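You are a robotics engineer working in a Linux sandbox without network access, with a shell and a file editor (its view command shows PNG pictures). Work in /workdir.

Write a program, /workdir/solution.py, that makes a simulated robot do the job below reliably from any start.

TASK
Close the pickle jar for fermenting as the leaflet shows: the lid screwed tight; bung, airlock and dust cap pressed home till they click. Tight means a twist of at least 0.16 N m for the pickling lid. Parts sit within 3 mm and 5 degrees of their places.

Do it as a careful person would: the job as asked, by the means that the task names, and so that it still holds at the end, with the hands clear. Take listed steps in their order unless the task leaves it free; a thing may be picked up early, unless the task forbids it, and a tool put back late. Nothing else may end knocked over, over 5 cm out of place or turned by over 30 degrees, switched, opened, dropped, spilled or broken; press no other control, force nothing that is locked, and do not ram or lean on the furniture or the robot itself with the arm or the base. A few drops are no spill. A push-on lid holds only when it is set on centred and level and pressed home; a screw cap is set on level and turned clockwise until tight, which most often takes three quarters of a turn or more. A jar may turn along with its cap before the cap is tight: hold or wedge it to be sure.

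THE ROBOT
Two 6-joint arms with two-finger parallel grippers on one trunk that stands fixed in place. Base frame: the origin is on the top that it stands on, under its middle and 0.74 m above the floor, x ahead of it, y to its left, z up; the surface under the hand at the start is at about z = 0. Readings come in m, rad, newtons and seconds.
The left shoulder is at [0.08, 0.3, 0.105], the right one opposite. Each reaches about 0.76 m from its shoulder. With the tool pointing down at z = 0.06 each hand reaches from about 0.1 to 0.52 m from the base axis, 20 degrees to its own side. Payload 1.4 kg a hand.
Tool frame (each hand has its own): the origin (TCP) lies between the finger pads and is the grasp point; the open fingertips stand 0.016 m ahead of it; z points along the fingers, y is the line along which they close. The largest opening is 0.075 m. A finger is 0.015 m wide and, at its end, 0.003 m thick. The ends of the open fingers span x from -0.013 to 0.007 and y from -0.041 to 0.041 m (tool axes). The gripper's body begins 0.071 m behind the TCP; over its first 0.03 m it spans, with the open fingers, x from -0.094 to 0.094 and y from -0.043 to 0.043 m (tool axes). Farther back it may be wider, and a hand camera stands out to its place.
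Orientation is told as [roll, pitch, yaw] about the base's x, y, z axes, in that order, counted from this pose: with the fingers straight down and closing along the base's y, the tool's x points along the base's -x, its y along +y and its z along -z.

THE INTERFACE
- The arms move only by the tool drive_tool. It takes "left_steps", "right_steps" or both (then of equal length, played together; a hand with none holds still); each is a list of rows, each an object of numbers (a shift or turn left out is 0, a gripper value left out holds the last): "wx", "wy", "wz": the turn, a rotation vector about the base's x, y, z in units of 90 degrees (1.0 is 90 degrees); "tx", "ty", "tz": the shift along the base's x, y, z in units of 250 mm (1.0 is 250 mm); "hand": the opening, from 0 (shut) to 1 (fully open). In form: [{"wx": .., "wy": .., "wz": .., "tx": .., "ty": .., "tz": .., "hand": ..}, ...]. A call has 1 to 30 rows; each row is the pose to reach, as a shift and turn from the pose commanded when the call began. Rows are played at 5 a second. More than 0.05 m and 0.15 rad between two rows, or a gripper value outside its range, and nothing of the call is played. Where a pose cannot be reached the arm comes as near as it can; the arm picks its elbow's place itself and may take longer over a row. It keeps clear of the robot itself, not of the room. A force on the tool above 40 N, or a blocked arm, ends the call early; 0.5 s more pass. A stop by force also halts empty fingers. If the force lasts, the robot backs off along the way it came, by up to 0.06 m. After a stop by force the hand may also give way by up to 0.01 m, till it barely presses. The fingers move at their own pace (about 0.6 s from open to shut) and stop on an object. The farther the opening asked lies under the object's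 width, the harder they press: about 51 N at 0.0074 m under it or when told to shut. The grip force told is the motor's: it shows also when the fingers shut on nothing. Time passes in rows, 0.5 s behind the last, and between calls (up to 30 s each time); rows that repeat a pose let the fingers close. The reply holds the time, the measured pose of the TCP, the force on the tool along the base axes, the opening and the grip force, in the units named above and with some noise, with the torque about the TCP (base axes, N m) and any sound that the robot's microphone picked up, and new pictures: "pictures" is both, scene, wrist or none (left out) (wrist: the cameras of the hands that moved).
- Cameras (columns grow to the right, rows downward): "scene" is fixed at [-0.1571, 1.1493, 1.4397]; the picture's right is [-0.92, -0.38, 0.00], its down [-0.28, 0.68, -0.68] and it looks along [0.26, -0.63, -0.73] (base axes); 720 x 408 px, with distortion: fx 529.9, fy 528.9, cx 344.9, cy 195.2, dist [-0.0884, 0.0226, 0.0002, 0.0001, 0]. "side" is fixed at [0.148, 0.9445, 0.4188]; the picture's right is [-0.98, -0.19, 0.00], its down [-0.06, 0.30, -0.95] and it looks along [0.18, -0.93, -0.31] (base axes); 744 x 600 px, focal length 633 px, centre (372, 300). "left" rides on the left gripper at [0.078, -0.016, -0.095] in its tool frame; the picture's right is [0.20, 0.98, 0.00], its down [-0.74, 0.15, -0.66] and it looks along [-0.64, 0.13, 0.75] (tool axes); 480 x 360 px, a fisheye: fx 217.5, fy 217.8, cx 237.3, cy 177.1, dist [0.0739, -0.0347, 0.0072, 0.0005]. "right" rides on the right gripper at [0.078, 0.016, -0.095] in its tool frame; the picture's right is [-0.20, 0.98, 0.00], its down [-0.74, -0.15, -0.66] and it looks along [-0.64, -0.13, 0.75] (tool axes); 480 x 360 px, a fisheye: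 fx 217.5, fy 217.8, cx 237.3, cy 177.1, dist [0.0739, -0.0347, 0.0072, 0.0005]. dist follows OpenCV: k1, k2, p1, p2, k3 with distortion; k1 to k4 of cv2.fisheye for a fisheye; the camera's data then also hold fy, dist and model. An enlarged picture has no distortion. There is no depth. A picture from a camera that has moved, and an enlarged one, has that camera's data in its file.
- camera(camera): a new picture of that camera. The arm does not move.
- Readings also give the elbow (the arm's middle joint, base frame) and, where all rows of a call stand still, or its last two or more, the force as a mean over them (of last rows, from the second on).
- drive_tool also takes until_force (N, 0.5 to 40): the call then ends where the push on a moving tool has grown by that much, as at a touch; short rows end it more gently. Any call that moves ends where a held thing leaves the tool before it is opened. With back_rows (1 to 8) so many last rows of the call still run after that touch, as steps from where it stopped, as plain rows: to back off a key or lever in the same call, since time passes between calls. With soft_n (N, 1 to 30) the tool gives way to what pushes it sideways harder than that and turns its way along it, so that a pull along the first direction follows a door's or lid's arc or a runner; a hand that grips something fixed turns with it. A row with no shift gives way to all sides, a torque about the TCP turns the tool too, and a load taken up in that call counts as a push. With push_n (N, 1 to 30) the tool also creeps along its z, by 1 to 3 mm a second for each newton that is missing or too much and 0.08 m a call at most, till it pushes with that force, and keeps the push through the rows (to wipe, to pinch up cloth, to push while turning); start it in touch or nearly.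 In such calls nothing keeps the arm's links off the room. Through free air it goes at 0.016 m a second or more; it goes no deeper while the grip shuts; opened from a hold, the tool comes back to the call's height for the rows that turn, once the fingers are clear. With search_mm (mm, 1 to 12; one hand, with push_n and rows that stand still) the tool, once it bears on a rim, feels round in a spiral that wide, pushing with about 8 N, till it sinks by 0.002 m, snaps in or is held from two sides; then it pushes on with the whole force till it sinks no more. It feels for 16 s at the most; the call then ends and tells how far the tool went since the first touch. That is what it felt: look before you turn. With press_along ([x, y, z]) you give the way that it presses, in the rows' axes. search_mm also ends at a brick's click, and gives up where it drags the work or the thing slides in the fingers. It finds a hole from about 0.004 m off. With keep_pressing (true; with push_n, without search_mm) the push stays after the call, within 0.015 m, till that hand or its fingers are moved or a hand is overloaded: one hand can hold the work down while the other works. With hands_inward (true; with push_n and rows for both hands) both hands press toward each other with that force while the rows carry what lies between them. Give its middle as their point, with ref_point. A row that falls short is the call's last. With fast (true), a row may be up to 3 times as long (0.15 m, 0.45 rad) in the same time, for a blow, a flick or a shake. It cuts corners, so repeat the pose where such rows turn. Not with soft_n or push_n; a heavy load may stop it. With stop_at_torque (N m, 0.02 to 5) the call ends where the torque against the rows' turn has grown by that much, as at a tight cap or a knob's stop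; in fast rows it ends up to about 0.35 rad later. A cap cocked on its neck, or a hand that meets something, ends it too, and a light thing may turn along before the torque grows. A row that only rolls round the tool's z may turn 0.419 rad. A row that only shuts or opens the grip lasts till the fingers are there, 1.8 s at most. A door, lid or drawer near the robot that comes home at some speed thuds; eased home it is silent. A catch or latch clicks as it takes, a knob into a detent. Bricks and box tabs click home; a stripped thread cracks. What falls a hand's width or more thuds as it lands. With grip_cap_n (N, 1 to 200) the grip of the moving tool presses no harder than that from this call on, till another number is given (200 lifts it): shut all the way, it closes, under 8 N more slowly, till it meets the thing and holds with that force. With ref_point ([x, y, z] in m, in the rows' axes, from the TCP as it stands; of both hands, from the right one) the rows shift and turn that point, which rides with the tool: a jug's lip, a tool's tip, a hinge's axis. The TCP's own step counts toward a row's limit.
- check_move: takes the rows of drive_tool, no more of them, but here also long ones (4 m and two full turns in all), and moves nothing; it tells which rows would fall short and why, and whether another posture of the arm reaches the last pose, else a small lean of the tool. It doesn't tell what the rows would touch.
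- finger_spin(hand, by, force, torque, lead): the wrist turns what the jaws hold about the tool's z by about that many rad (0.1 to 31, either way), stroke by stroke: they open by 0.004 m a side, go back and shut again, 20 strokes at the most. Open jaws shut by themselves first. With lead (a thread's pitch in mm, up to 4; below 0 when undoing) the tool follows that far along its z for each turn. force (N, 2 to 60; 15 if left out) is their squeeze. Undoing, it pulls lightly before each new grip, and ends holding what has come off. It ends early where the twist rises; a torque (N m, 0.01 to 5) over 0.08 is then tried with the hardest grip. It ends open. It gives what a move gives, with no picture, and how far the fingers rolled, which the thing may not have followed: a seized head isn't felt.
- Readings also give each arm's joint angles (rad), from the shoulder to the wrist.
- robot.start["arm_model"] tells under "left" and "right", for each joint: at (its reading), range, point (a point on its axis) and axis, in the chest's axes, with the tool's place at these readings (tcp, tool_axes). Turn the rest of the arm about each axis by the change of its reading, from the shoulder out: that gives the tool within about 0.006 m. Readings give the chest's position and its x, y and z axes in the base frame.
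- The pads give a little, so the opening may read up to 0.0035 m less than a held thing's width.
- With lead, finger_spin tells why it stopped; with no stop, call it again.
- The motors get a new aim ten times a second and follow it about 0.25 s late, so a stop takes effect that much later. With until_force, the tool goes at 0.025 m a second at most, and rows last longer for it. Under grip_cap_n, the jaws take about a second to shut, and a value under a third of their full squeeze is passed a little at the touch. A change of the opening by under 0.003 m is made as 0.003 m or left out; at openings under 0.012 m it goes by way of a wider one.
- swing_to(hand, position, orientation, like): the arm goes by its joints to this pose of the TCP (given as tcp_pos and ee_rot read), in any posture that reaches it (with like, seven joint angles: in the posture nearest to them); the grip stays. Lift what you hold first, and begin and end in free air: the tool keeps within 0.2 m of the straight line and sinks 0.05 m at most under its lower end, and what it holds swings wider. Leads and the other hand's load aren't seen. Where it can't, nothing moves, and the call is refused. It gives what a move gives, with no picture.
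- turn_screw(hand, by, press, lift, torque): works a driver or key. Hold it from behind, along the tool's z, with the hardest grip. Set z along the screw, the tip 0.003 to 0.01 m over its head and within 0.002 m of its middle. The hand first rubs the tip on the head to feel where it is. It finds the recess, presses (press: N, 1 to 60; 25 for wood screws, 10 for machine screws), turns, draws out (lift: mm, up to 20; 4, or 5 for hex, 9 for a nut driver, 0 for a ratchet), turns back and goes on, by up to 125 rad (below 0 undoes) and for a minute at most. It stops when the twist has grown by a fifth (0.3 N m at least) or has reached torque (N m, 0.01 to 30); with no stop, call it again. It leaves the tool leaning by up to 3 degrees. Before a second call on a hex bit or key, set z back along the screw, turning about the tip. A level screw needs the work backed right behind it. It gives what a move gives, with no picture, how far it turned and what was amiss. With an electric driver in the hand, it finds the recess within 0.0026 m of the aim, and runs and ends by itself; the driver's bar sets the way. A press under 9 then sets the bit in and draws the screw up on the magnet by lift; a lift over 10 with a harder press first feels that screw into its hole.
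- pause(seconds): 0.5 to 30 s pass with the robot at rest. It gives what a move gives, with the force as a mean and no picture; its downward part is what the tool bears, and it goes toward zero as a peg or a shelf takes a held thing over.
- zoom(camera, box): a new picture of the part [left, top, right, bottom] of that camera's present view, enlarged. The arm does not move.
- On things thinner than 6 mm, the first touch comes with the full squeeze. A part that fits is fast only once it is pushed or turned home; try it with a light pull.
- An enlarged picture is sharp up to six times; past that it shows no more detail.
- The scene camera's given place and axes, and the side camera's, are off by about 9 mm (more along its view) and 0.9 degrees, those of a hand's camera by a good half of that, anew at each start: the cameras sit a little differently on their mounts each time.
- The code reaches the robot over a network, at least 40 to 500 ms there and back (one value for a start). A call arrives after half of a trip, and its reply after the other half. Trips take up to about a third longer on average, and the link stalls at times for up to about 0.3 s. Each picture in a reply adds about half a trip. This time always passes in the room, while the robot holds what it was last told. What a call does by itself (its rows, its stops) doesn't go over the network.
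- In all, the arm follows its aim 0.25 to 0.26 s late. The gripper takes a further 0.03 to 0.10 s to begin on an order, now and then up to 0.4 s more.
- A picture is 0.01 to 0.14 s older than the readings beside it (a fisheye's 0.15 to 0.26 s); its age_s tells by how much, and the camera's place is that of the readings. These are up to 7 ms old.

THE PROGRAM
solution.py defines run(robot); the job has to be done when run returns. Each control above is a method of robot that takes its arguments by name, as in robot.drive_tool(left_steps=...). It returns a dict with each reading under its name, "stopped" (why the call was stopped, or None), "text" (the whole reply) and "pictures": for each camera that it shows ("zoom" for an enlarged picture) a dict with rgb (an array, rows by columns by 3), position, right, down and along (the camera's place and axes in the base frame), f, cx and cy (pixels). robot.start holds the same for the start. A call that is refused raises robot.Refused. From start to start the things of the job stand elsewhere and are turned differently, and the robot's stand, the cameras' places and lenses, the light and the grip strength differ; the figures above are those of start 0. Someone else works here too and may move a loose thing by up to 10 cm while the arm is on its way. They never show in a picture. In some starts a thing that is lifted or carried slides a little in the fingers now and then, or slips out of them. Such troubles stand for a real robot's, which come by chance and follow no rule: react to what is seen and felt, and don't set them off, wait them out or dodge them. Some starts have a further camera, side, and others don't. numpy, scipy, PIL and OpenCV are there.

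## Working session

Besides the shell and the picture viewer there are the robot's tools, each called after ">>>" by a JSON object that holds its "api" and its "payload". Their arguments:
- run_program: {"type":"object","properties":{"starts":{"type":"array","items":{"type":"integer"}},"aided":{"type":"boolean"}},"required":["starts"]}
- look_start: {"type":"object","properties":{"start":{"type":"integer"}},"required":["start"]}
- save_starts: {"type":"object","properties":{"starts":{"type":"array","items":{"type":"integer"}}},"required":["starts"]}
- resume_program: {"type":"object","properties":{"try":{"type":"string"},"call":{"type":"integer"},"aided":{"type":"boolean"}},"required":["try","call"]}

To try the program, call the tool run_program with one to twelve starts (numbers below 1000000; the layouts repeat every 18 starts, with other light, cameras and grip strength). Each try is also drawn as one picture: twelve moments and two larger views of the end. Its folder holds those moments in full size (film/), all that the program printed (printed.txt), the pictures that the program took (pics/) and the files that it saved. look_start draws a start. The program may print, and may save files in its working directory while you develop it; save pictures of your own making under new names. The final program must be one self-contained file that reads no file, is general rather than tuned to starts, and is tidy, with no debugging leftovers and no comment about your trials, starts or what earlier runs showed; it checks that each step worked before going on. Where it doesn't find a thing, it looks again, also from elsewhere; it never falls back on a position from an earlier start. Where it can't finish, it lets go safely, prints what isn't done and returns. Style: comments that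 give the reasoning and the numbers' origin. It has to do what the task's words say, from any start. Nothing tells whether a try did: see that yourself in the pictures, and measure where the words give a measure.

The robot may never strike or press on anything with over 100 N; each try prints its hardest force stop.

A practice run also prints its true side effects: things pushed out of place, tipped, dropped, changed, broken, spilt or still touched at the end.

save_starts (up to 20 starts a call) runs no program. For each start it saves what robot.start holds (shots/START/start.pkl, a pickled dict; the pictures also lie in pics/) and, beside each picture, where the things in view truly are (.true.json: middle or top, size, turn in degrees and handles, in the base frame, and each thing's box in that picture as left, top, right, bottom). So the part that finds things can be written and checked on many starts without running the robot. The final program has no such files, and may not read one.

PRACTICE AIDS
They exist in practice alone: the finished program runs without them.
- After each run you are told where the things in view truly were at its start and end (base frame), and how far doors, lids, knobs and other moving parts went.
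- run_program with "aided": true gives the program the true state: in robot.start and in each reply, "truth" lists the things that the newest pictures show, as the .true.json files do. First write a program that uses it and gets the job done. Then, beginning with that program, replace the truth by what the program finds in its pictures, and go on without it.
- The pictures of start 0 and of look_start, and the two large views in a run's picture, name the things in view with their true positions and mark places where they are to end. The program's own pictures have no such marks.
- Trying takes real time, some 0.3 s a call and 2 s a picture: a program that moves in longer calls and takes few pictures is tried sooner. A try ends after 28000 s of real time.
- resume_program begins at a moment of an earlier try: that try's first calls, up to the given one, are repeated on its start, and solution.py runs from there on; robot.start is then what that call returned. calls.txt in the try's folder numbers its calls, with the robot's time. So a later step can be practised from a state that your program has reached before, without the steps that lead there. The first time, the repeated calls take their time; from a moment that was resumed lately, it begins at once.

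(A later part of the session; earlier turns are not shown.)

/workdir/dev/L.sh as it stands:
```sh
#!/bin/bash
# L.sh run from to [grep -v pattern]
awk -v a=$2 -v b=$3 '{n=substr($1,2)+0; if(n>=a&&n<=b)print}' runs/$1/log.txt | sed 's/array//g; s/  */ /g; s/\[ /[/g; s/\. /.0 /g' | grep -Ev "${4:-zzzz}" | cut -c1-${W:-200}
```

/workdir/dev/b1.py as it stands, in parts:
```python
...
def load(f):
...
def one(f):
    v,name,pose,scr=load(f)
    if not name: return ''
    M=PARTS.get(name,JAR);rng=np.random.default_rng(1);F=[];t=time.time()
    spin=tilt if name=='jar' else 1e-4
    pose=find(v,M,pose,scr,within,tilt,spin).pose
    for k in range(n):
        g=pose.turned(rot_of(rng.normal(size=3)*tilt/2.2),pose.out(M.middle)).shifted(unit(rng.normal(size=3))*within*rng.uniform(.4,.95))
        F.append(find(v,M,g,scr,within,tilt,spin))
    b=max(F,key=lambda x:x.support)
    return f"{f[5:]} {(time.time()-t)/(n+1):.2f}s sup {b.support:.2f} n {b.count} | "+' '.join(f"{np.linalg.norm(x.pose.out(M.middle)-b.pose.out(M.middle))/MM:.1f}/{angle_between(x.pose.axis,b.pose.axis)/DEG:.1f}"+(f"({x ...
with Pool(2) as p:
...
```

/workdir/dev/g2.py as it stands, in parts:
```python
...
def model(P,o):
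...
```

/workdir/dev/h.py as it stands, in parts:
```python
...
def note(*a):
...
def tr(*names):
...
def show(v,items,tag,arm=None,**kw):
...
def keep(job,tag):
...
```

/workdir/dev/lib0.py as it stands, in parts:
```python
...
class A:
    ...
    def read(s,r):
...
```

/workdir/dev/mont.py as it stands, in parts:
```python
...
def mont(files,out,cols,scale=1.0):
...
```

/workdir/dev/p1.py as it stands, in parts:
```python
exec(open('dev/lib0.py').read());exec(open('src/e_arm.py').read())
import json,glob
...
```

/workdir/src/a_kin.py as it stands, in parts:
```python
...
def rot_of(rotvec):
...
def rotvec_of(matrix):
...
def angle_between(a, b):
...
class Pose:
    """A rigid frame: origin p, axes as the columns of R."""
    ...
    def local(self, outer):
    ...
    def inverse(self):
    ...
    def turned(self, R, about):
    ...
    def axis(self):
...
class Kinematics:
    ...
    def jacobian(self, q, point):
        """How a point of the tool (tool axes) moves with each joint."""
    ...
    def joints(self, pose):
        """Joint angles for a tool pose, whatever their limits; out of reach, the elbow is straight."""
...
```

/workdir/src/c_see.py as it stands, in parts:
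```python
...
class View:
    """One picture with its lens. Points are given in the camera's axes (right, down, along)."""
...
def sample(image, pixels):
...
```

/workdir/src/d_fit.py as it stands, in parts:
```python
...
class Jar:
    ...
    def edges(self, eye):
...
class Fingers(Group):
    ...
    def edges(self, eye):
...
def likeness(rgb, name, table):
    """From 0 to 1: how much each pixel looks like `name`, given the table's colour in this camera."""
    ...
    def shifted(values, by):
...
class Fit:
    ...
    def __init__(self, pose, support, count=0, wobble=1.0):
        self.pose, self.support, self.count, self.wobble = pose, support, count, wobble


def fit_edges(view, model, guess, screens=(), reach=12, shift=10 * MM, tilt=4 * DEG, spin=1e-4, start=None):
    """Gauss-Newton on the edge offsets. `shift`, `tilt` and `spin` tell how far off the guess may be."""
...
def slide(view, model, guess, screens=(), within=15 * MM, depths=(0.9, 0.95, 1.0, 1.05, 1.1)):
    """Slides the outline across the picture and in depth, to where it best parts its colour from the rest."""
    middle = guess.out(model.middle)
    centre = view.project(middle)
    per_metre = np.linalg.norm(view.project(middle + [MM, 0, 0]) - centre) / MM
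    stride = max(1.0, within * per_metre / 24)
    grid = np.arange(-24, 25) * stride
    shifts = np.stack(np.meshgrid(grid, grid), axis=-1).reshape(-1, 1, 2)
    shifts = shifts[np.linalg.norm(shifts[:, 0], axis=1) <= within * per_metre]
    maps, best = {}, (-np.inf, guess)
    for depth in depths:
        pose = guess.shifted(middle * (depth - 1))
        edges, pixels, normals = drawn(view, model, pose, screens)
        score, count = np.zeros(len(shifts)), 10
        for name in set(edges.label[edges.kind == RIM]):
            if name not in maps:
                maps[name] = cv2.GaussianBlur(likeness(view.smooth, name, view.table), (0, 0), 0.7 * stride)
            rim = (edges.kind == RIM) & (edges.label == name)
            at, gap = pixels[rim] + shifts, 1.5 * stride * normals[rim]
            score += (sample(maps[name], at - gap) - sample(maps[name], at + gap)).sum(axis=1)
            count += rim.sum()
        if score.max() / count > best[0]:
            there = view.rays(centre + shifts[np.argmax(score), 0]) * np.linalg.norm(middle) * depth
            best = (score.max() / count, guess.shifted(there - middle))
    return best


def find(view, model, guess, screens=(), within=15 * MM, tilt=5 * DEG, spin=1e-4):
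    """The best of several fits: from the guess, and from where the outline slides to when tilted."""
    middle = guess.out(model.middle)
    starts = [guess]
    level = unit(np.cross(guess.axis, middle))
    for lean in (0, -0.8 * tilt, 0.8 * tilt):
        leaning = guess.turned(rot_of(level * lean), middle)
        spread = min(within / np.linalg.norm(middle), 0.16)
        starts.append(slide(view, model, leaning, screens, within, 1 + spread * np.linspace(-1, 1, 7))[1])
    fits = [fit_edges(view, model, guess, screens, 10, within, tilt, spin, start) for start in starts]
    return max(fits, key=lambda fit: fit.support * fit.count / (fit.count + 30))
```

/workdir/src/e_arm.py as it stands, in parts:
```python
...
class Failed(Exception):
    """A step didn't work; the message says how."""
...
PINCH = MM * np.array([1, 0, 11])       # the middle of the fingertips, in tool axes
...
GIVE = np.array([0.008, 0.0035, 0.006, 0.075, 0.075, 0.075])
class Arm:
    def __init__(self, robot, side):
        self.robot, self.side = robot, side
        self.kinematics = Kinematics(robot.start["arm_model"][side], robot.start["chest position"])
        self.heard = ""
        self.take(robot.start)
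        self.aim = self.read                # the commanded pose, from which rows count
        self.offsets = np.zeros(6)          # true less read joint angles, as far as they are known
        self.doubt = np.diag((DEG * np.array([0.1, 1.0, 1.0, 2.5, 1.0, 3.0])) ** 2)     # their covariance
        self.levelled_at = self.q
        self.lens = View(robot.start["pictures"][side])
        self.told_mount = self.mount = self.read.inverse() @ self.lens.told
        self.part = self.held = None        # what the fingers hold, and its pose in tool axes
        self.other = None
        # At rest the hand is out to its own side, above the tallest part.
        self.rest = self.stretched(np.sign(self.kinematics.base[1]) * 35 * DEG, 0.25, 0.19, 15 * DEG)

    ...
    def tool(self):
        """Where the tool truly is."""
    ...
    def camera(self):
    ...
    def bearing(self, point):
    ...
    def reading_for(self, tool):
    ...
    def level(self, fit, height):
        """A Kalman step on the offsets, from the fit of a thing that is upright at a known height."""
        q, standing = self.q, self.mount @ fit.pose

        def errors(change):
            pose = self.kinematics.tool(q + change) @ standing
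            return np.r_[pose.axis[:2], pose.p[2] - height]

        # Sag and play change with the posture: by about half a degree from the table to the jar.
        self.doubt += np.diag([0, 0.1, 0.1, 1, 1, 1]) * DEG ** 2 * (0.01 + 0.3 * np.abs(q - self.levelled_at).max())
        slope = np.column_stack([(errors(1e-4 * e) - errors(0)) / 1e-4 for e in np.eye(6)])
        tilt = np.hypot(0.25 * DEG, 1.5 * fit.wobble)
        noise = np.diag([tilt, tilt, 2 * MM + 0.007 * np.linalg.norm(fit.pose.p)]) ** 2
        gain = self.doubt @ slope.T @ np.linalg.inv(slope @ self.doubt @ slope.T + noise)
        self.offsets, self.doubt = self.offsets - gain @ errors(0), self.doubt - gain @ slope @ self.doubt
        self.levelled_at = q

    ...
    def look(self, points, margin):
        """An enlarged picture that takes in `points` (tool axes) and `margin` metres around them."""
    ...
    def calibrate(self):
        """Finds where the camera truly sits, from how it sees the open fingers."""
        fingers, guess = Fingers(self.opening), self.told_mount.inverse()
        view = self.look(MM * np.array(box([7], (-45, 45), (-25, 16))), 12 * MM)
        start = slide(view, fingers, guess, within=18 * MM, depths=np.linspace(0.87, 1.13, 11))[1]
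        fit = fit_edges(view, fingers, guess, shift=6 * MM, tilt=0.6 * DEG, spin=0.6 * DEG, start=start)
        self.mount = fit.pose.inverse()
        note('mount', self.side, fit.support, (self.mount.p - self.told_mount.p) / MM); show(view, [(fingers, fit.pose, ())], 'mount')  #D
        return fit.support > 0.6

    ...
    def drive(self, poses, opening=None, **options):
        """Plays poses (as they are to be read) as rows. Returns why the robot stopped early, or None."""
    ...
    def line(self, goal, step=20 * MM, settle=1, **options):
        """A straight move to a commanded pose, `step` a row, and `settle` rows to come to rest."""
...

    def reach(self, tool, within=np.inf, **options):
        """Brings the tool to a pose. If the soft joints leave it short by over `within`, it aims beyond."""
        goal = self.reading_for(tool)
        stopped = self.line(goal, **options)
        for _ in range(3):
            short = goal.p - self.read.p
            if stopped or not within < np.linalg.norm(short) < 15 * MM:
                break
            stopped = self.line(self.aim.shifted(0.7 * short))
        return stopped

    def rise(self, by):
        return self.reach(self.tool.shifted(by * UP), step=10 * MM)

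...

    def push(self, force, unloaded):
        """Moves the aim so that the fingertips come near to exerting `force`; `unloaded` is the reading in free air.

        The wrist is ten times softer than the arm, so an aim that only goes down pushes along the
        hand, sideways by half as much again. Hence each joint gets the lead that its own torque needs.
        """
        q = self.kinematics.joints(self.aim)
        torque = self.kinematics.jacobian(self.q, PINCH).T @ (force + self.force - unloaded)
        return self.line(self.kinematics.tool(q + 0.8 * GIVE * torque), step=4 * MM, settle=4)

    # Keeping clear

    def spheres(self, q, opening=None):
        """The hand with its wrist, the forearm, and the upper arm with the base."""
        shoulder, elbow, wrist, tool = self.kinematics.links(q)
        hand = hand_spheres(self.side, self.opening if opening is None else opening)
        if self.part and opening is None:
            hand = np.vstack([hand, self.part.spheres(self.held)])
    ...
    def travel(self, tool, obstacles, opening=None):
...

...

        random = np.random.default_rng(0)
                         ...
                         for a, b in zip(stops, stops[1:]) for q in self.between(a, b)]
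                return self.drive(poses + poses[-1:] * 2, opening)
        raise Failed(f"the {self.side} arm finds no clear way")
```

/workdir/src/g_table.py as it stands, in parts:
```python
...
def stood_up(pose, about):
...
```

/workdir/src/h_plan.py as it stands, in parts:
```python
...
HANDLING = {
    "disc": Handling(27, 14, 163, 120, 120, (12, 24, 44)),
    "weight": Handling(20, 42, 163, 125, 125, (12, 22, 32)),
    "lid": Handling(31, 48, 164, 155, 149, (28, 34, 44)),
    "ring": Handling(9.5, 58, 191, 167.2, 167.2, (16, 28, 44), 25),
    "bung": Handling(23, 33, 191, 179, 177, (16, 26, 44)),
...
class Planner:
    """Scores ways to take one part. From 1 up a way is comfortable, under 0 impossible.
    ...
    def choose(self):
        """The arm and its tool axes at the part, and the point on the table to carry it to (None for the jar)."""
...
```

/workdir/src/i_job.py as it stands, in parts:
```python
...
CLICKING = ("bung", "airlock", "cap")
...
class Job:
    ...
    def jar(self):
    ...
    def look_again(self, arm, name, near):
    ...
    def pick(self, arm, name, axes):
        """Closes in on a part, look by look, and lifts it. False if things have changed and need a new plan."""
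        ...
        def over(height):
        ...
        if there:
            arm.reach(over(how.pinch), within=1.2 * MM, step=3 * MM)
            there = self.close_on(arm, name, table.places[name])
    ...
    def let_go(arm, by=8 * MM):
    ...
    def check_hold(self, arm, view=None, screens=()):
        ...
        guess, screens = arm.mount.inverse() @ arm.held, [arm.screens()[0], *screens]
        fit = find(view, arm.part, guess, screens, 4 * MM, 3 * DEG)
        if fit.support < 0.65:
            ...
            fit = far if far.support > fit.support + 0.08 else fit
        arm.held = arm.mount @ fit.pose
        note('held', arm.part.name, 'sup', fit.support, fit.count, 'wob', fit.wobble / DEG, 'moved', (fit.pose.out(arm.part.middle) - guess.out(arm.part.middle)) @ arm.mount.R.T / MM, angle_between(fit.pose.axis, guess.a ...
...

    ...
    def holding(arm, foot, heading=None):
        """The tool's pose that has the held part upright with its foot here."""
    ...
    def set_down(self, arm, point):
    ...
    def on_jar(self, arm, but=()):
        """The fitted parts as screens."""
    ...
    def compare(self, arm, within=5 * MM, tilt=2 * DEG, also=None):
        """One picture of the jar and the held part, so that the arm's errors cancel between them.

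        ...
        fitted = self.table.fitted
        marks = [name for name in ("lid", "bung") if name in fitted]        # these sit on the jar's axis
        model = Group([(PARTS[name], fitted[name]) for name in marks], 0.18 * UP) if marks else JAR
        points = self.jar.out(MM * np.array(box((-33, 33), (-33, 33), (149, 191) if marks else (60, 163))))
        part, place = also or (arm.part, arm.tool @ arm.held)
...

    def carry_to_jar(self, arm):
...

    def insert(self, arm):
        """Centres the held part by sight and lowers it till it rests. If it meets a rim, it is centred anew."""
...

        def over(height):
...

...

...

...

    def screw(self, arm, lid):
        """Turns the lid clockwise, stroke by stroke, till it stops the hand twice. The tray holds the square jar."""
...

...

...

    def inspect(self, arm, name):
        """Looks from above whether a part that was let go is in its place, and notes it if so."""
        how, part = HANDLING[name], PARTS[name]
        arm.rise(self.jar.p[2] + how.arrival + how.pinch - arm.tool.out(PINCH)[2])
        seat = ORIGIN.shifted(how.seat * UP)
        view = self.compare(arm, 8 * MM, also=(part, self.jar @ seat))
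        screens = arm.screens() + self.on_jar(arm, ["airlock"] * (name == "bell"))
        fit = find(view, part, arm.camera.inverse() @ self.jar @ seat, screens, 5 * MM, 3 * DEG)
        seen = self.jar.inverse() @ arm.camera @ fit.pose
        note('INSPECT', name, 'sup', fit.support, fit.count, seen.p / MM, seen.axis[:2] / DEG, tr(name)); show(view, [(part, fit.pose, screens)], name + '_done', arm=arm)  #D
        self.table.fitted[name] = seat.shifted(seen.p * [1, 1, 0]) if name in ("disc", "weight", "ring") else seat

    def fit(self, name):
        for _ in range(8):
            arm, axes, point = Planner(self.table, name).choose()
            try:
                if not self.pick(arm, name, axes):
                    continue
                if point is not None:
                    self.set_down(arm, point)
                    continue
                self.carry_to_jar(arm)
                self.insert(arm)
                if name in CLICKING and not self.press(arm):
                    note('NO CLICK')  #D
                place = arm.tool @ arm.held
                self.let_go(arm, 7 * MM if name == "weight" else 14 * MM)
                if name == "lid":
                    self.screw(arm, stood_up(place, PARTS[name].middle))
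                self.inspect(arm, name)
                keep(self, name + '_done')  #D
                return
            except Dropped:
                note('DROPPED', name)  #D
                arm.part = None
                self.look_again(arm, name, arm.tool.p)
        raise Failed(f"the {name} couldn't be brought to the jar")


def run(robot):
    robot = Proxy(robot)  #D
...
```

```bash
cd /workdir && python - <<'E'
s=open('src/d_fit.py').read()
old=s[s.index("def find(view"):]
new='''def find(view, model, guess, screens=(), within=15 * MM, tilt=5 * DEG, spin=1e-4):
    """Fits from many starts, as an edge may catch on its neighbour. The poorer the best so far, the longer it tries."""
    random = np.random.default_rng(0)
    depths = min(within / np.linalg.norm(guess.out(model.middle)), 0.16) * np.linspace(-1, 1, 7)
    best, in_vain = fit_edges(view, model, guess, screens, 10, within, tilt, spin), 0
    for attempt in range(30):
        start, scale = (best.pose, min(1, 6 * MM / within)) if attempt % 2 else (guess, 1)
        turn = random.normal(size=3) * [tilt, tilt, spin] * 0.5 * (attempt > 0)
        start = start.turned(rot_of(start.R @ turn), start.out(model.middle))
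        start = slide(view, model, start, screens, scale * within, 1 + scale * depths)
        fit = fit_edges(view, model, guess, screens, random.choice([6, 10, 14]), within, tilt, spin, start)
        in_vain = 0 if fit.merit > best.merit + 0.02 else in_vain + 1
        best = max(best, fit, key=lambda fit: fit.merit)
        if in_vain >= np.interp(best.support, [0.55, 0.7, 0.85], [16, 5, 2]):
            break
    return best
'''
s=s.replace(old,new)
s=s.replace("self.pose, self.support, self.count, self.wobble = pose, support, count, wobble\n","self.pose, self.support, self.count, self.wobble = pose, support, count, wobble\n        self.merit = support * count / (count + 30)     # a few edges agree too easily\n")
s=s.replace("guess.shifted(there - middle))\n    return best\n","guess.shifted(there - middle))\n    return best[1]\n")
open('src/d_fit.py','w').write(s)
s=open('src/e_arm.py').read()
s=s.replace("depths=np.linspace(0.87, 1.13, 11))[1]","depths=np.linspace(0.87, 1.13, 11))")
open('src/e_arm.py','w').write(s)
s=open('dev/b1.py').read()
s=s[:s.index("    return f\"{f[5:]}")]+'''    E=[(np.linalg.norm(x.pose.out(M.middle)-b.pose.out(M.middle))/MM,angle_between(x.pose.axis,b.pose.axis)/DEG,x.support) for x in F]
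    return f[5:],(time.time()-t)/(n+1),b,[e for e in E if e[0]>.7 or e[1]>1]
with Pool(2) as p: R=[r for r in p.map(one,sys.argv[4:],1) if r]
for f,t,b,E in R:
    if E or b.support<.6: print(f,f'{t:.1f}s sup {b.support:.2f} n {b.count}',' '.join('%.1f/%.1f(%.2f)'%e for e in E))
print(len(R),'pics; bad',sum(len(r[3]) for r in R),'of',n*len(R),'mean time',np.mean([r[1] for r in R]),'sup pct',np.percentile([r[2].support for r in R],[0,10,50,90])*100)
'''
open('dev/b1.py','w').write(s)
E
rm runs/013_start0/o/152_lid_jar.pkl runs/013_start6/o/180_lid_jar.pkl runs/013_start9/o/159_lid_jar.pkl
OMP_NUM_THREADS=1 python dev/b1.py 22 5 5 runs/013_start*/o/*_jar.pkl
```

```text
013_start0/o/095_lid_jar.pkl 1.7s sup 0.85 n 200 15.6/8.4(0.40)
013_start0/o/097_lid_jar.pkl 1.9s sup 0.79 n 197 8.4/6.6(0.55)
013_start0/o/105_lid_jar.pkl 1.9s sup 0.85 n 196 10.3/6.2(0.54)
013_start0/o/107_lid_jar.pkl 1.8s sup 0.87 n 170 6.8/6.8(0.56) 6.8/6.8(0.56) 20.1/7.3(0.54)
013_start6/o/135_lid_jar.pkl 1.1s sup 0.93 n 143 8.7/0.2(0.61)
66 pics; bad 7 of 330 mean time 1.1321692749707386 sup pct [69.8 73.9 78.3 85.2]
```

```bash
cd /workdir && OMP_NUM_THREADS=1 python dev/b1.py 15 5 4 $(ls runs/013_start*/o/*.pkl | grep -Ev '_jar|mount')
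```

```text
013_start0/o/019_disc.pkl 0.7s sup 0.90 n 168 1.4/2.1(0.57)
013_start0/o/024_disc.pkl 0.8s sup 0.88 n 168 1.4/2.1(0.58) 1.4/2.1(0.59)
013_start0/o/055_weight.pkl 1.0s sup 0.88 n 220 11.2/6.1(0.36) 11.3/6.1(0.35) 11.2/6.1(0.35)
013_start0/o/057_weight.pkl 1.3s sup 0.89 n 219 4.4/3.4(0.42) 6.4/4.8(0.33) 6.4/4.8(0.33)
013_start6/o/076_weight.pkl 0.9s sup 0.92 n 221 12.0/6.2(0.33) 12.0/6.2(0.32)
013_start6/o/080_weight_held.pkl 0.7s sup 0.82 n 188 10.9/6.2(0.35)
013_start6/o/094_weight.pkl 1.0s sup 0.93 n 221 13.1/6.4(0.32) 13.1/6.4(0.33) 13.1/6.4(0.32)
013_start9/o/053_weight.pkl 0.5s sup 0.90 n 221 13.2/6.4(0.29)
95 pics; bad 16 of 380 mean time 0.5341449938322368 sup pct [63.5 66.7 83.6 91.6]
```

```bash
cd /workdir && cat > dev/lk.py <<'E'
exec(open('dev/h.py').read())
ims=[]
for a in sys.argv[1:]:
    f,n=a.split(':');d=pickle.load(open(glob.glob('runs/'+f+'*.pkl')[0],'rb'));v=View(d['pic'],d['table'])
    L=likeness(v.smooth,n,v.table)
    ims.append(np.vstack([v.rgb[::-1,::-1,::-1].astype('u1'),np.dstack([L[::-1,::-1]*255]*3).astype('u1')]))
mont(ims,'pics/m.jpg',len(ims),.6)
E
python dev/lk.py 013_start0/o/055:weight 013_start6/o/094:weight 013_start9/o/053:weight 013_start0/o/024:disc
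```

```text
(no output)
```

View /workdir/pics/m.jpg

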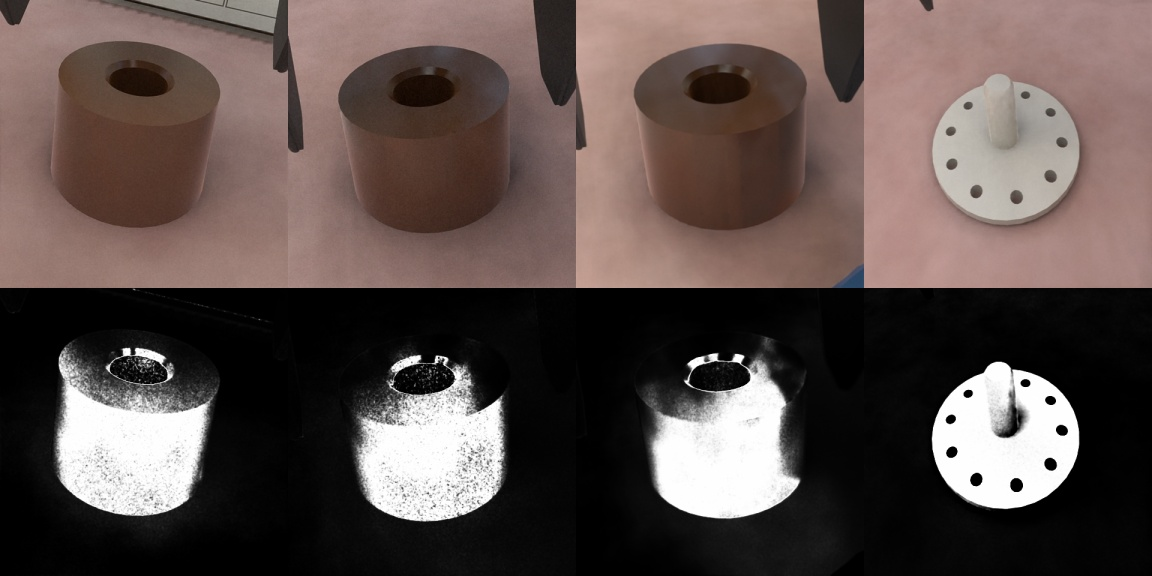

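```bash
cd /workdir && python - <<'E'
s=open('src/d_fit.py').read()
old=s[s.index("            if name not in maps:"):s.index("            count += rim.sum()")]
new='''            if name not in maps:
                maps[name] = cv2.GaussianBlur(np.dstack([likeness(view.smooth, name, view.table), view.rgb]), (0, 0), 0.7 * stride)
            rim = (edges.kind == RIM) & (edges.label == name)
            at, gap = pixels[rim] + shifts, 1.5 * stride * normals[rim]
            change = sample(maps[name], at - gap) - sample(maps[name], at + gap)
            contrast = np.linalg.norm(change[..., 1:], axis=2)      # counts too, as a glossy face loses its colour
            score += (change[..., 0] + 1.5 * contrast / (contrast + 30)).sum(axis=1)
'''
s=s.replace(old,new)
old=s[s.index("        start, scale = (best.pose"):s.index("        fit = fit_edges(view, model, guess, screens, random")]
new='''        start = best.pose if attempt % 2 else guess
        turn = random.normal(size=3) * [tilt, tilt, spin] * 0.5 * (attempt > 0)
        start = start.turned(rot_of(start.R @ turn), start.out(model.middle))
        if attempt % 2:
            start = start.shifted(random.normal(size=3) * 2 * MM)
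        else:
            start = slide(view, model, start, screens, within, 1 + depths)
'''
s=s.replace(old,new)
open('src/d_fit.py','w').write(s)
E
OMP_NUM_THREADS=1 python dev/b1.py 15 5 4 $(ls runs/013_start*/o/*.pkl | grep -Ev 'mount')
```

```text
013_start0/o/036_disc_held.pkl 0.6s sup 0.89 n 145 9.9/4.1(0.39)
013_start0/o/107_lid_jar.pkl 0.9s sup 0.87 n 170 5.9/0.4(0.66)
013_start6/o/094_weight.pkl 0.6s sup 0.93 n 222 13.1/6.4(0.32)
161 pics; bad 3 of 644 mean time 0.7036984831650065 sup pct [63.5 69.1 79.  90.7]
```

```bash
cd /workdir && for r in 013_start9; do W=150 dev/L.sh $r 60 115 'held|jar sup|measure|update|travel' | sed 's/axis.*<\(.*\)tilt.*/<\1/; s/ M \[.*//' | grep -v "grip_cap" ; done
```

```text
[60] t=80 r 15r [143.3,-157.6,117.] [-0.,0.6,-38.3] -> [293.5,-19.6,216.9] F [-0.2,0.1,-0.8]
[60] lag [1.9 -2.6 2.0 ] [0.4 -0.1 -0.1]
[61] REL [-7.9 6.5 197.7] foot [-7.9 6.5 183.7] <weight [-9 6 199] 
[62] t=82 r 5r [5.3,-6.7,-12.4] [-0.5,-0.2,-0.8] -> [299.6,-26.2,204.2] F [1.,1.,0.8]
[62] lag [1.3 -2.0 2.3] [-0.0 -0.5 -0.0 ]
[63] REL [-2.1 -0.4 185.3] foot [-2.2 -0.5 171.3] <weight [-3 -1 186] 
[64] t=84 r 3r [0.,0.3,-5.4] [-0.1,-0.1,0.1] -> [299.,-25.9,198.9] F [1.6,1.4,0.4]
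[64] lag [1.7 -2.5 2.2] [-0.1 -0.3 0.0 ]
[65] REL [-1.9 -0.4 180.3] foot [-2.0 -0.5 166.3] <weight [-2 -1 181] 
[66] t=86 r 2r [-0.8,0.4,-1.3] [-0.,0.1,0.2] -> [298.8,-25.7,197.7] F [1.1,0.6,0.5]
[66] lag [1.4 -1.9 2.0 ] [-0.1 -0.4 0.1]
[67] t=87 r 2r [1.7,-0.1,1.4] [0.,0.,0.] -> [300.6,-25.4,199.6] F [-1.9,-0.9,-1.3]
[67] lag [1.0 -2.0 1.6] [-0.1 -0.0 0.2]
[68] REL [-0.9 0.3 181.1] foot [-0.9 0.3 167.1] <weight [-2 0 182] 
[69] t=89 r 2r [-1.1,-0.1,-2.4] [0.,0.,-0.1] -> [299.3,-25.7,196.5] F [0.4,1.3,0.]
[69] lag [1.3 -2.1 2.3] [-0.1 -0.4 -0.0 ]
[70] t=90 r 2r [1.7,-0.3,1.6] [0.,0.,0.] -> [301.7,-26.4,198.7] F [-1.9,-0.1,-1.5]
[70] lag [1.1 -1.2 1.7] [-0.1 -0.1 0.1]
[71] REL [0.3 -0.8 180.0 ] foot [0.2 -0.7 166.0 ] <weight [0 -1 180] 
[72] t=91 r 2r [-1.8,0.,-1.7] [-0.,-0.,-0.] -> [300.1,-26.,196.8] F [0.7,-0.2,-0.1]
[72] lag [0.7 -1.3 1.9] [-0.0 -0.3 0.0 ]
[73] t=92 r 2r [1.,-0.2,1.4] [0.,0.,0.] -> [300.8,-25.9,198.3] F [-0.8,-1.4,-1.5]
[73] lag [0.7 -1.7 1.8] [-0.1 -0.2 0.1]
[74] t=93 r 2r [0.5,-0.3,0.3] [0.,0.,0.] -> [300.6,-26.1,198.6] F [-0.5,-0.1,-1.4]
[74] lag [1.1 -2.3 1.8] [-0.1 -0.2 -0.0 ]
[75] t=94 r 2r [0.7,-0.1,0.1] [0.,0.,0.] -> [301.5,-26.3,199.3] F [-1.1,-1.,-1.5]
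[75] lag [1.0 -2.1 1.2] [-0.1 -0.1 0.1]
[76] REL [0.3 -0.7 180.7] foot [0.2 -0.7 166.7] <weight [0 -1 181] 
[76] STATE weight_over
[77] t=99 r 18r [0.4,0.3,-33.7] [0.,0.,0.] {'until_force': 5} -> [301.3,-25.5,164.7] F [0.2,1.2,-0.3]
[77] lag [1.0 -2.9 2.1] [-0.0 -0.4 0.0 ]
[78] REL [2.8 0.7 144.7] foot [2.9 0.9 130.7] <weight [0 -1 146] 
[79] t=101 r 5r [-0.9,-0.5,-7.7] [0.,0.,0.] {'until_force': 5} -> [301.3,-26.1,157.1] F [0.6,0.9,2.5]
[79] lag [0.5 -2.1 2.0 ] [-0.0 -0.4 0.1]
[80] REL [2.2 0.2 137.5] foot [2.3 0.3 123.5] <weight [0 -2 139] 
[81] lag [0.1 -2.4 2.4] [-0.0 -0.2 0.0 ]
[82] t=105 r 7r [-2.,1.2,56.4] [-0.1,0.1,-0.] -> [298.7,-25.8,214.5] F [0.1,0.,-0.6]
[82] lag [1.6 -1.9 1.0 ] [-0.1 0.1 -0.3]
[83] INSPECT weight sup 0.75 166 [0.9 -1.1 123.9] [-0.2 0.1] <weight [0 -2 139] tilt 0 yaw -134.0>
[83] STATE weight_done
[83] PLAN lid 1.34 left 36 twist 30.0 direct 1.34 via None
[84] t=111 r 16r [-34.2,-419.2,-24.] [-0.8,5.,-83.6] -> [266.9,-444.2,189.9] F [1.,-1.,0.7]
[84] lag [0.6 -0.7 1.6] [0.0 0.1 -0.0 ]
[85] t=114 l 15r [-88.,-407.6,-79.] [-1.1,-22.4,-69.6] -> [177.1,43.8,109.9] F [-0.7,-0.4,0.2]
[85] lag [1.2 0.7 0.9] [0.1 -0.4 0.0 ]
[88] t=118 l 12r [4.6,0.4,-41.6] [0.4,-0.3,-0.4] {'until_force': 8} -> [182.3,44.2,69.8] F [0.2,-0.5,0.8]
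[88] lag [0.9 0.1 -0.6] [0.3 0.0 -0.1]
[90] t=121 l 7r [-0.7,-0.3,-22.9] [0.,-0.1,0.] {'until_force': 8} -> [180.8,44.2,46.3] F [-0.2,-0.2,-0.1]
[90] lag [1.5 0.7 -0.0 ] [-0.1 -0.3 -0.0 ]
[92] t=122 l 3r [-1.4,-1.,-4.2] [-0.,-0.1,0.1] -> [179.7,42.5,42.3] F [0.,0.3,0.2]
[92] lag [0.8 0.8 -0.3] [0.1 -0.3 0.1]
[93] lag [1.3 1.4 0.1] [0.0 -0.3 0.2]
[94] t=126 l 7r [-1.2,1.7,68.9] [-0.,0.,-0.] -> [178.7,44.6,110.] F [0.3,0.4,-1.5]
[94] lag [1.0 0.5 1.0 ] [-0.1 -0.5 0.2]
[96] t=130 l 18r [124.6,-62.4,115.6] [1.1,-0.4,-17.8] -> [305.2,-18.4,225.3] F [-0.5,0.5,0.5]
[96] lag [-0.5 -0.9 1.3] [-0.1 -0.2 -0.2]
[97] REL [3.6 -1.9 203.9] foot [3.6 -1.7 182.9] <lid [3 -2 205] 
[98] t=132 l 4r [-3.1,2.3,-10.3] [-0.5,0.4,0.3] -> [301.,-15.,214.2] F [0.4,-1.1,0.4]
[98] lag [1.1 -0.7 2.1] [-0.4 -0.6 0.0 ]
[99] REL [-0.4 2.1 192.9] foot [-0.4 2.3 171.9] <lid [-1 3 194] 
[100] t=134 l 3r [-0.2,-0.4,-4.9] [-0.,-0.,-0.1] -> [300.,-15.7,209.2] F [-0.4,-0.3,-0.2]
[100] lag [1.3 0.1 2.2] [-0.2 -0.5 -0.0 ]
[101] REL [-0.9 1.5 187.9] foot [-1.0 1.6 166.9] <lid [-1 2 189] 
[102] t=136 l 2r [-0.3,-0.3,-1.] [-0.,0.,-0.1] -> [299.8,-15.6,208.7] F [0.2,-0.5,-0.6]
[102] lag [1.6 -0.2 1.7] [-0.2 -0.6 -0.1]
[103] t=137 l 2r [0.6,-1.,1.2] [0.,0.,0.] -> [299.8,-17.4,210.9] F [-0.4,0.4,-1.4]
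[103] lag [1.2 0.8 0.7] [-0.1 -0.2 -0.0 ]
[104] t=138 l 2r [0.6,0.3,-0.4] [0.,0.,0.] -> [300.6,-16.7,210.7] F [0.2,0.1,0.4]
[104] lag [1.4 0.3 0.5] [-0.1 -0.3 -0.1]
[105] REL [-1.2 -0.1 189.6] foot [-1.3 0.0 168.6] <lid [-2 0 190] 
[106] t=140 l 2r [-0.4,1.2,-2.1] [-0.,-0.,0.1] -> [300.6,-14.7,207.1] F [0.4,-1.3,-0.1]
[106] lag [1.8 -0.5 2.0 ] [-0.0 -0.5 0.0 ]
[107] t=141 l 2r [0.5,-1.2,1.4] [0.,0.,0.] -> [301.8,-17.,210.1] F [0.5,-1.3,-0.6]
[107] lag [0.5 -0.4 0.4] [-0.1 -0.1 -0.0 ]
[108] t=142 l 2r [-0.4,0.4,-0.7] [0.,0.,0.] -> [301.3,-16.4,209.2] F [0.5,-0.8,-0.2]
[108] lag [0.7 -0.4 0.6] [-0.1 -0.3 -0.1]
[109] REL [-1.0 -0.2 187.9] foot [-1.1 -0.1 166.9] <lid [-2 0 188] 
[110] t=144 l 2r [0.6,1.3,-0.6] [-0.,0.,0.1] -> [301.,-14.9,207.4] F [0.5,-1.1,-0.1]
[110] lag [1.4 0.2 1.8] [-0.1 -0.5 0.1]
[111] t=144 l 2r [0.7,-0.7,1.3] [0.,0.,0.] -> [302.,-15.4,209.6] F [-0.5,0.8,-1.3]
[111] lag [1.5 -0.2 0.8] [-0.1 -0.2 0.1]
[112] REL [-0.7 0.4 188.7] foot [-0.7 0.5 167.7] <lid [-1 1 189] 
[112] STATE lid_over
[113] t=148 l 9r [0.3,-0.3,-14.7] [0.,0.,0.] {'until_force': 5} -> [302.,-16.8,196.9] F [0.3,0.,1.8]
[113] lag [0.0 0.0 0.] [0.0 0.0 0.]
[114] REL [0.4 -0.2 176.1] foot [0.3 -0.1 155.1] <lid [0 0 176] 
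[115] lag [-0.0 0.1 0.0 ] [0.0 0.0 0.]
```

```bash
cd /workdir && W=170 dev/L.sh 013_start9 76 83 'lag|t=|measure|update|travel|REL'; python dev/mont.py pics/m.jpg 4 0.7 runs/013_start9/o/07[68]_weight_jar.jpg runs/013_start9/o/080_weight_jar.jpg runs/013_start9/o/159_lid_jar.jpg
```

```text
[76] held weight sup 0.87 183 wob 0.24 moved [-0.0 -0.0 0.1] 0.04 pinch 0.9 20.16 <weight [0 -1 181] tilt 0 yaw -134.0>
[76] jar sup 0.88 189 wob 0.07 moved [-0.2 0.1 0.1] axis [-0.0 0.] err [1.4 -5.8 -1.3] off [0.0 0.5 -0.1 0.9 -0.5 -2.1]
[76] STATE weight_over
[78] held weight sup 0.78 172 wob 0.23 moved [-2.1 -0.4 2.2] 1.28 pinch 3.4 21.62 <weight [0 -1 146] tilt 0 yaw -134.0>
[78] jar sup 0.78 204 wob 0.06 moved [-0.5 0.9 0.1] axis [-0.0 -0.] err [1.1 -5.7 -1.1] off [0.0 0.5 -0.1 0.9 -0.6 -2.1]
[80] held weight sup 0.85 107 wob 0.24 moved [0.4 0.2 -0.3] 0.29 pinch 3.0 21.4 <weight [0 -2 139] tilt 0 yaw -134.0>
[80] jar sup 0.78 194 wob 0.06 moved [0.2 -0.4 -0.4] axis [0.0 0.] err [0.5 -4.9 -0.9] off [0.0 0.5 -0.1 0.9 -0.6 -2.1]
[83] jar sup 0.91 246 wob 0.07 moved [-0.1 0.5 0.1] axis [-0.0 0.] err [0.8 -5.2 -1.1] off [0.0 0.5 -0.2 0.9 -0.6 -2.1]
[83] INSPECT weight sup 0.75 166 [0.9 -1.1 123.9] [-0.2 0.1] <weight [0 -2 139] tilt 0 yaw -134.0>
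[83] STATE weight_done
[83] PLAN lid 1.34 left 36 twist 30.0 direct 1.34 via None
```

View /workdir/pics/m.jpg

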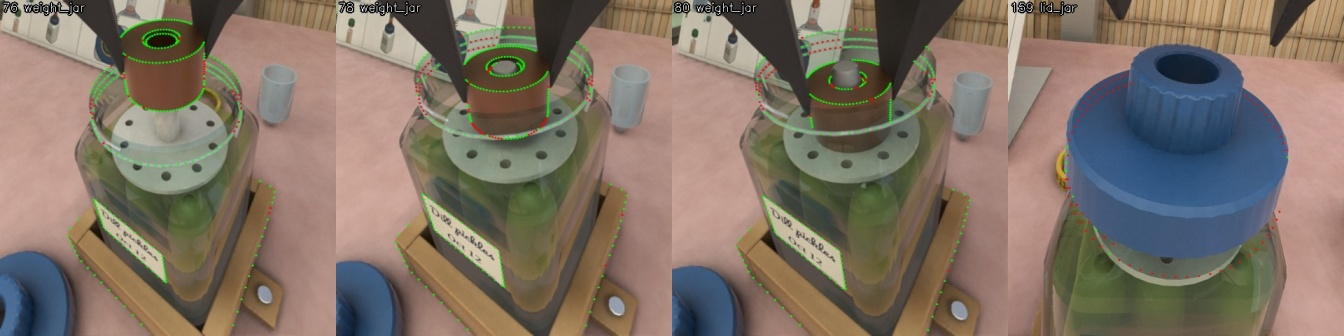

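```bash
cd /workdir && python - <<'E'
s=open('src/e_arm.py').read()
old=s[s.index("    def reach(self, tool"):s.index("    def rise(self, by):")]
new='''    def reach(self, tool, **options):
        """Brings the tool to a pose, aiming beyond it by as much as the soft joints have lately fallen short."""
        goal = self.reading_for(tool)
        stopped = self.line(Pose(goal.p + self.lag[:3], rot_of(self.lag[3:]) @ goal.R), **options)
        if not stopped:
            self.learn_lag()
        return stopped

    def learn_lag(self):
        lag = np.r_[self.aim.p - self.read.p, rotvec_of(self.aim.R @ self.read.R.T)]
        most = np.repeat([3.5 * MM, DEG], 3)       # more than this comes from touching something
        self.lag += 0.6 * (np.clip(lag, -most, most) - self.lag)

'''
s=s.replace(old,new)
s=s.replace("        self.offsets = np.zeros(6) ","        self.lag = np.zeros(6)              # the shift and turn by which the readings trail it\n        self.offsets = np.zeros(6) ")
s=s.replace("""        gain = self.doubt @ slope.T @ np.linalg.inv(slope @ self.doubt @ slope.T + noise)
""","""        trust = np.linalg.inv(slope @ self.doubt @ slope.T + noise)
        trust *= min(1, 16 / (errors(0) @ trust @ errors(0)))       # over four sigmas off, it is rather a bad fit
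        gain = self.doubt @ slope.T @ trust
""")
s=s.replace("""                return self.drive(poses + poses[-1:] * 2, opening)
""","""                stopped = self.drive(poses + poses[-1:] * 2, opening)
                self.lag[:] = 0
                self.learn_lag()
                return stopped
""")
old=s[s.index("    def push(self, force"):s.index("    # Keeping clear")]
new='''    def push(self, force):
        """Moves the aim so that the fingertips come near to pressing straight down with `force`.

        The wrist is ten times softer than the arm, so an aim that only goes down pushes along the
        hand, sideways by half as much again. Hence each joint gets the lead that its own torque needs.
        """
        q = self.kinematics.joints(self.aim)
        torque = self.kinematics.jacobian(self.q, PINCH).T @ (self.force - force * UP)
        return self.line(self.kinematics.tool(q + 0.8 * GIVE * torque), step=4 * MM, settle=4)

'''
s=s.replace(old,new)
open('src/e_arm.py','w').write(s)

s=open('src/i_job.py').read()
s=s.replace("arm.reach(over(how.pinch), within=1.2 * MM, step=3 * MM)","arm.reach(over(how.pinch), step=3 * MM)")
old=s[s.index("        fit = find(view, arm.part, guess, screens, 4 * MM, 3 * DEG)"):s.index("        arm.held = arm.mount @ fit.pose")]
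new='''        fit = fit_edges(view, arm.part, guess, screens, 2, 0.05 * MM, 0.05 * DEG)
        # The fingers hide its sides, so that depth and tilt can be traded: a change has to be clearly better.
        for enough, within, tilt in ((0.8, 3 * MM, 3 * DEG), (0.65, 16 * MM, 12 * DEG)):
            if fit.support < enough:
                moved = find(view, arm.part, guess, screens, within, tilt)
                fit = moved if moved.merit > fit.merit + 0.08 else fit
'''
s=s.replace(old,new)
s=s.replace('for name in ("lid", "bung") if name in fitted]','for name in ("lid", "bung", "airlock") if name in fitted]')
s=s.replace("(149, 191) if marks else (60, 163)","(149, 191) if marks else (80, 163)")
old=s[s.index("    def insert(self, arm):"):s.index("    def screw(self, arm, lid):")]
new='''    def steer(self, arm, point, looks=1, force=5):
        """Brings the held part's foot to a point in the jar's axes, look by look. Returns by how much it is off."""
        for _ in range(looks):
            goal = self.holding(arm, self.jar.out(point), arm.bearing(self.jar.p))
            stopped = arm.reach(goal, step=2.5 * MM, until_force=force)
            self.compare(arm)
            miss = (arm.tool @ arm.held).p - self.jar.out(point)
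            if stopped or np.linalg.norm(miss * [1, 1, 0.5]) < 1.1 * MM:      # the snuggest fit has 1.9 mm of play
                break
        return miss

    def insert(self, arm):
        """Centres the held part and lowers it till it rests. If it meets a rim, it is centred anew."""
        name, how = arm.part.name, HANDLING[arm.part.name]
        centre = self.table.fitted["disc"].p * [1, 1, 0] if name == "weight" else np.zeros(3)      # on the disc's stem
        for force in (5, 6, 8, 10):     # the joints' friction may have caused the stop
            self.steer(arm, centre + (how.entry + 10 * MM) * UP, force=force + 3)
            self.steer(arm, centre + (how.entry + 4 * MM) * UP, 4, force + 3)
            keep(self, name + '_over')  #D
            if name in ("disc", "weight"):
                miss = self.steer(arm, centre + (how.rest + 7 * MM) * UP, force=force)
                if miss[2] < 4 * MM:        # the weight takes the disc along to the middle
                    miss = self.steer(arm, how.rest * UP, 3, force)
            else:
                deeper = 2 * MM * (name in ("lid", *CLICKING))      # these have to touch
                miss = self.steer(arm, (how.rest - deeper) * UP, force=force) - deeper * UP
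            if miss[2] < 3 * MM and np.linalg.norm(miss[:2]) < 5 * MM:
                return
            note('JAM', miss / MM)  #D
            arm.rise(how.entry + 6 * MM - self.jar.local((arm.tool @ arm.held).p)[2])
        raise Failed(f"the {name} doesn't go in")

    def press(self, arm):
        """Pushes straight down, harder and harder, till the part clicks. Push fits take up to 24 N."""
        arm.heard = ""
        for force in (6, 11, 15, 19, 22, 25, 28, 31):
            if arm.push(force) or "snap" in arm.heard:
                break
        arm.push(force)
        self.compare(arm)  #D
        for force in (force / 2, 1, 1):     # the load has to be off, or the hand springs forward as it opens
            arm.push(force)
        self.compare(arm)

'''
s=s.replace(old,new)
old=s[s.index("    def inspect(self, arm, name):"):s.index("def run(robot):")]
new='''    def inspect(self, arm, name):
        """Looks from above where a part that was let go has come to rest: its pose in the jar's axes."""
        how, part = HANDLING[name], PARTS[name]
        seat = ORIGIN.shifted(how.seat * UP)
        if name == "lid":
            self.table.fitted[name] = seat
        arm.rise(self.jar.p[2] + how.arrival + how.pinch - arm.tool.out(PINCH)[2])
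        if name == "lid":
            return
        view = self.compare(arm, 8 * MM, also=(part, self.jar @ seat))
        screens = arm.screens() + self.on_jar(arm, ["airlock"] * (name == "bell"))
        fit = find(view, part, arm.camera.inverse() @ self.jar @ seat, screens, 5 * MM, 3 * DEG)
        seen = self.jar.inverse() @ arm.camera @ fit.pose
        note('INSPECT', name, 'sup', fit.support, fit.count, seen.p / MM, seen.axis[:2] / DEG, arm.heard, tr(name)); show(view, [(part, fit.pose, screens)], name + '_done', arm=arm)  #D
        self.table.fitted[name] = seat.shifted(seen.p * [1, 1, 0]) if name in ("disc", "weight", "ring") else seat

    def fit(self, name):
        for _ in range(8):
            arm, axes, point = Planner(self.table, name).choose()
            try:
                if not self.pick(arm, name, axes):
                    continue
                if point is not None:
                    self.set_down(arm, point)
                    continue
                self.carry_to_jar(arm)
                self.insert(arm)
                if name in CLICKING:
                    self.press(arm)
                place = arm.tool @ arm.held
                self.let_go(arm, 7 * MM if name == "weight" else 14 * MM)
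                if name == "lid":
                    self.screw(arm, stood_up(place, PARTS[name].middle))
                self.inspect(arm, name)
                keep(self, name + '_done')  #D
                return
            except Dropped:
                note('DROPPED', name)  #D
                arm.part = None
                self.look_again(arm, name, arm.tool.p)
        raise Failed(f"the {name} couldn't be brought to the jar")


'''
s=s.replace(old,new)
open('src/i_job.py','w').write(s)
s=open('src/h_plan.py').read()
s=s.replace('163, 120, 120,','163, 121.5, 120,').replace('163, 125, 125,','163, 126, 125,').replace('191, 167.2, 167.2','191, 168.7, 167.2')
open('src/h_plan.py','w').write(s)
E
python -c "exec(open('dev/h.py').read())"
```

```text
(no output)
```

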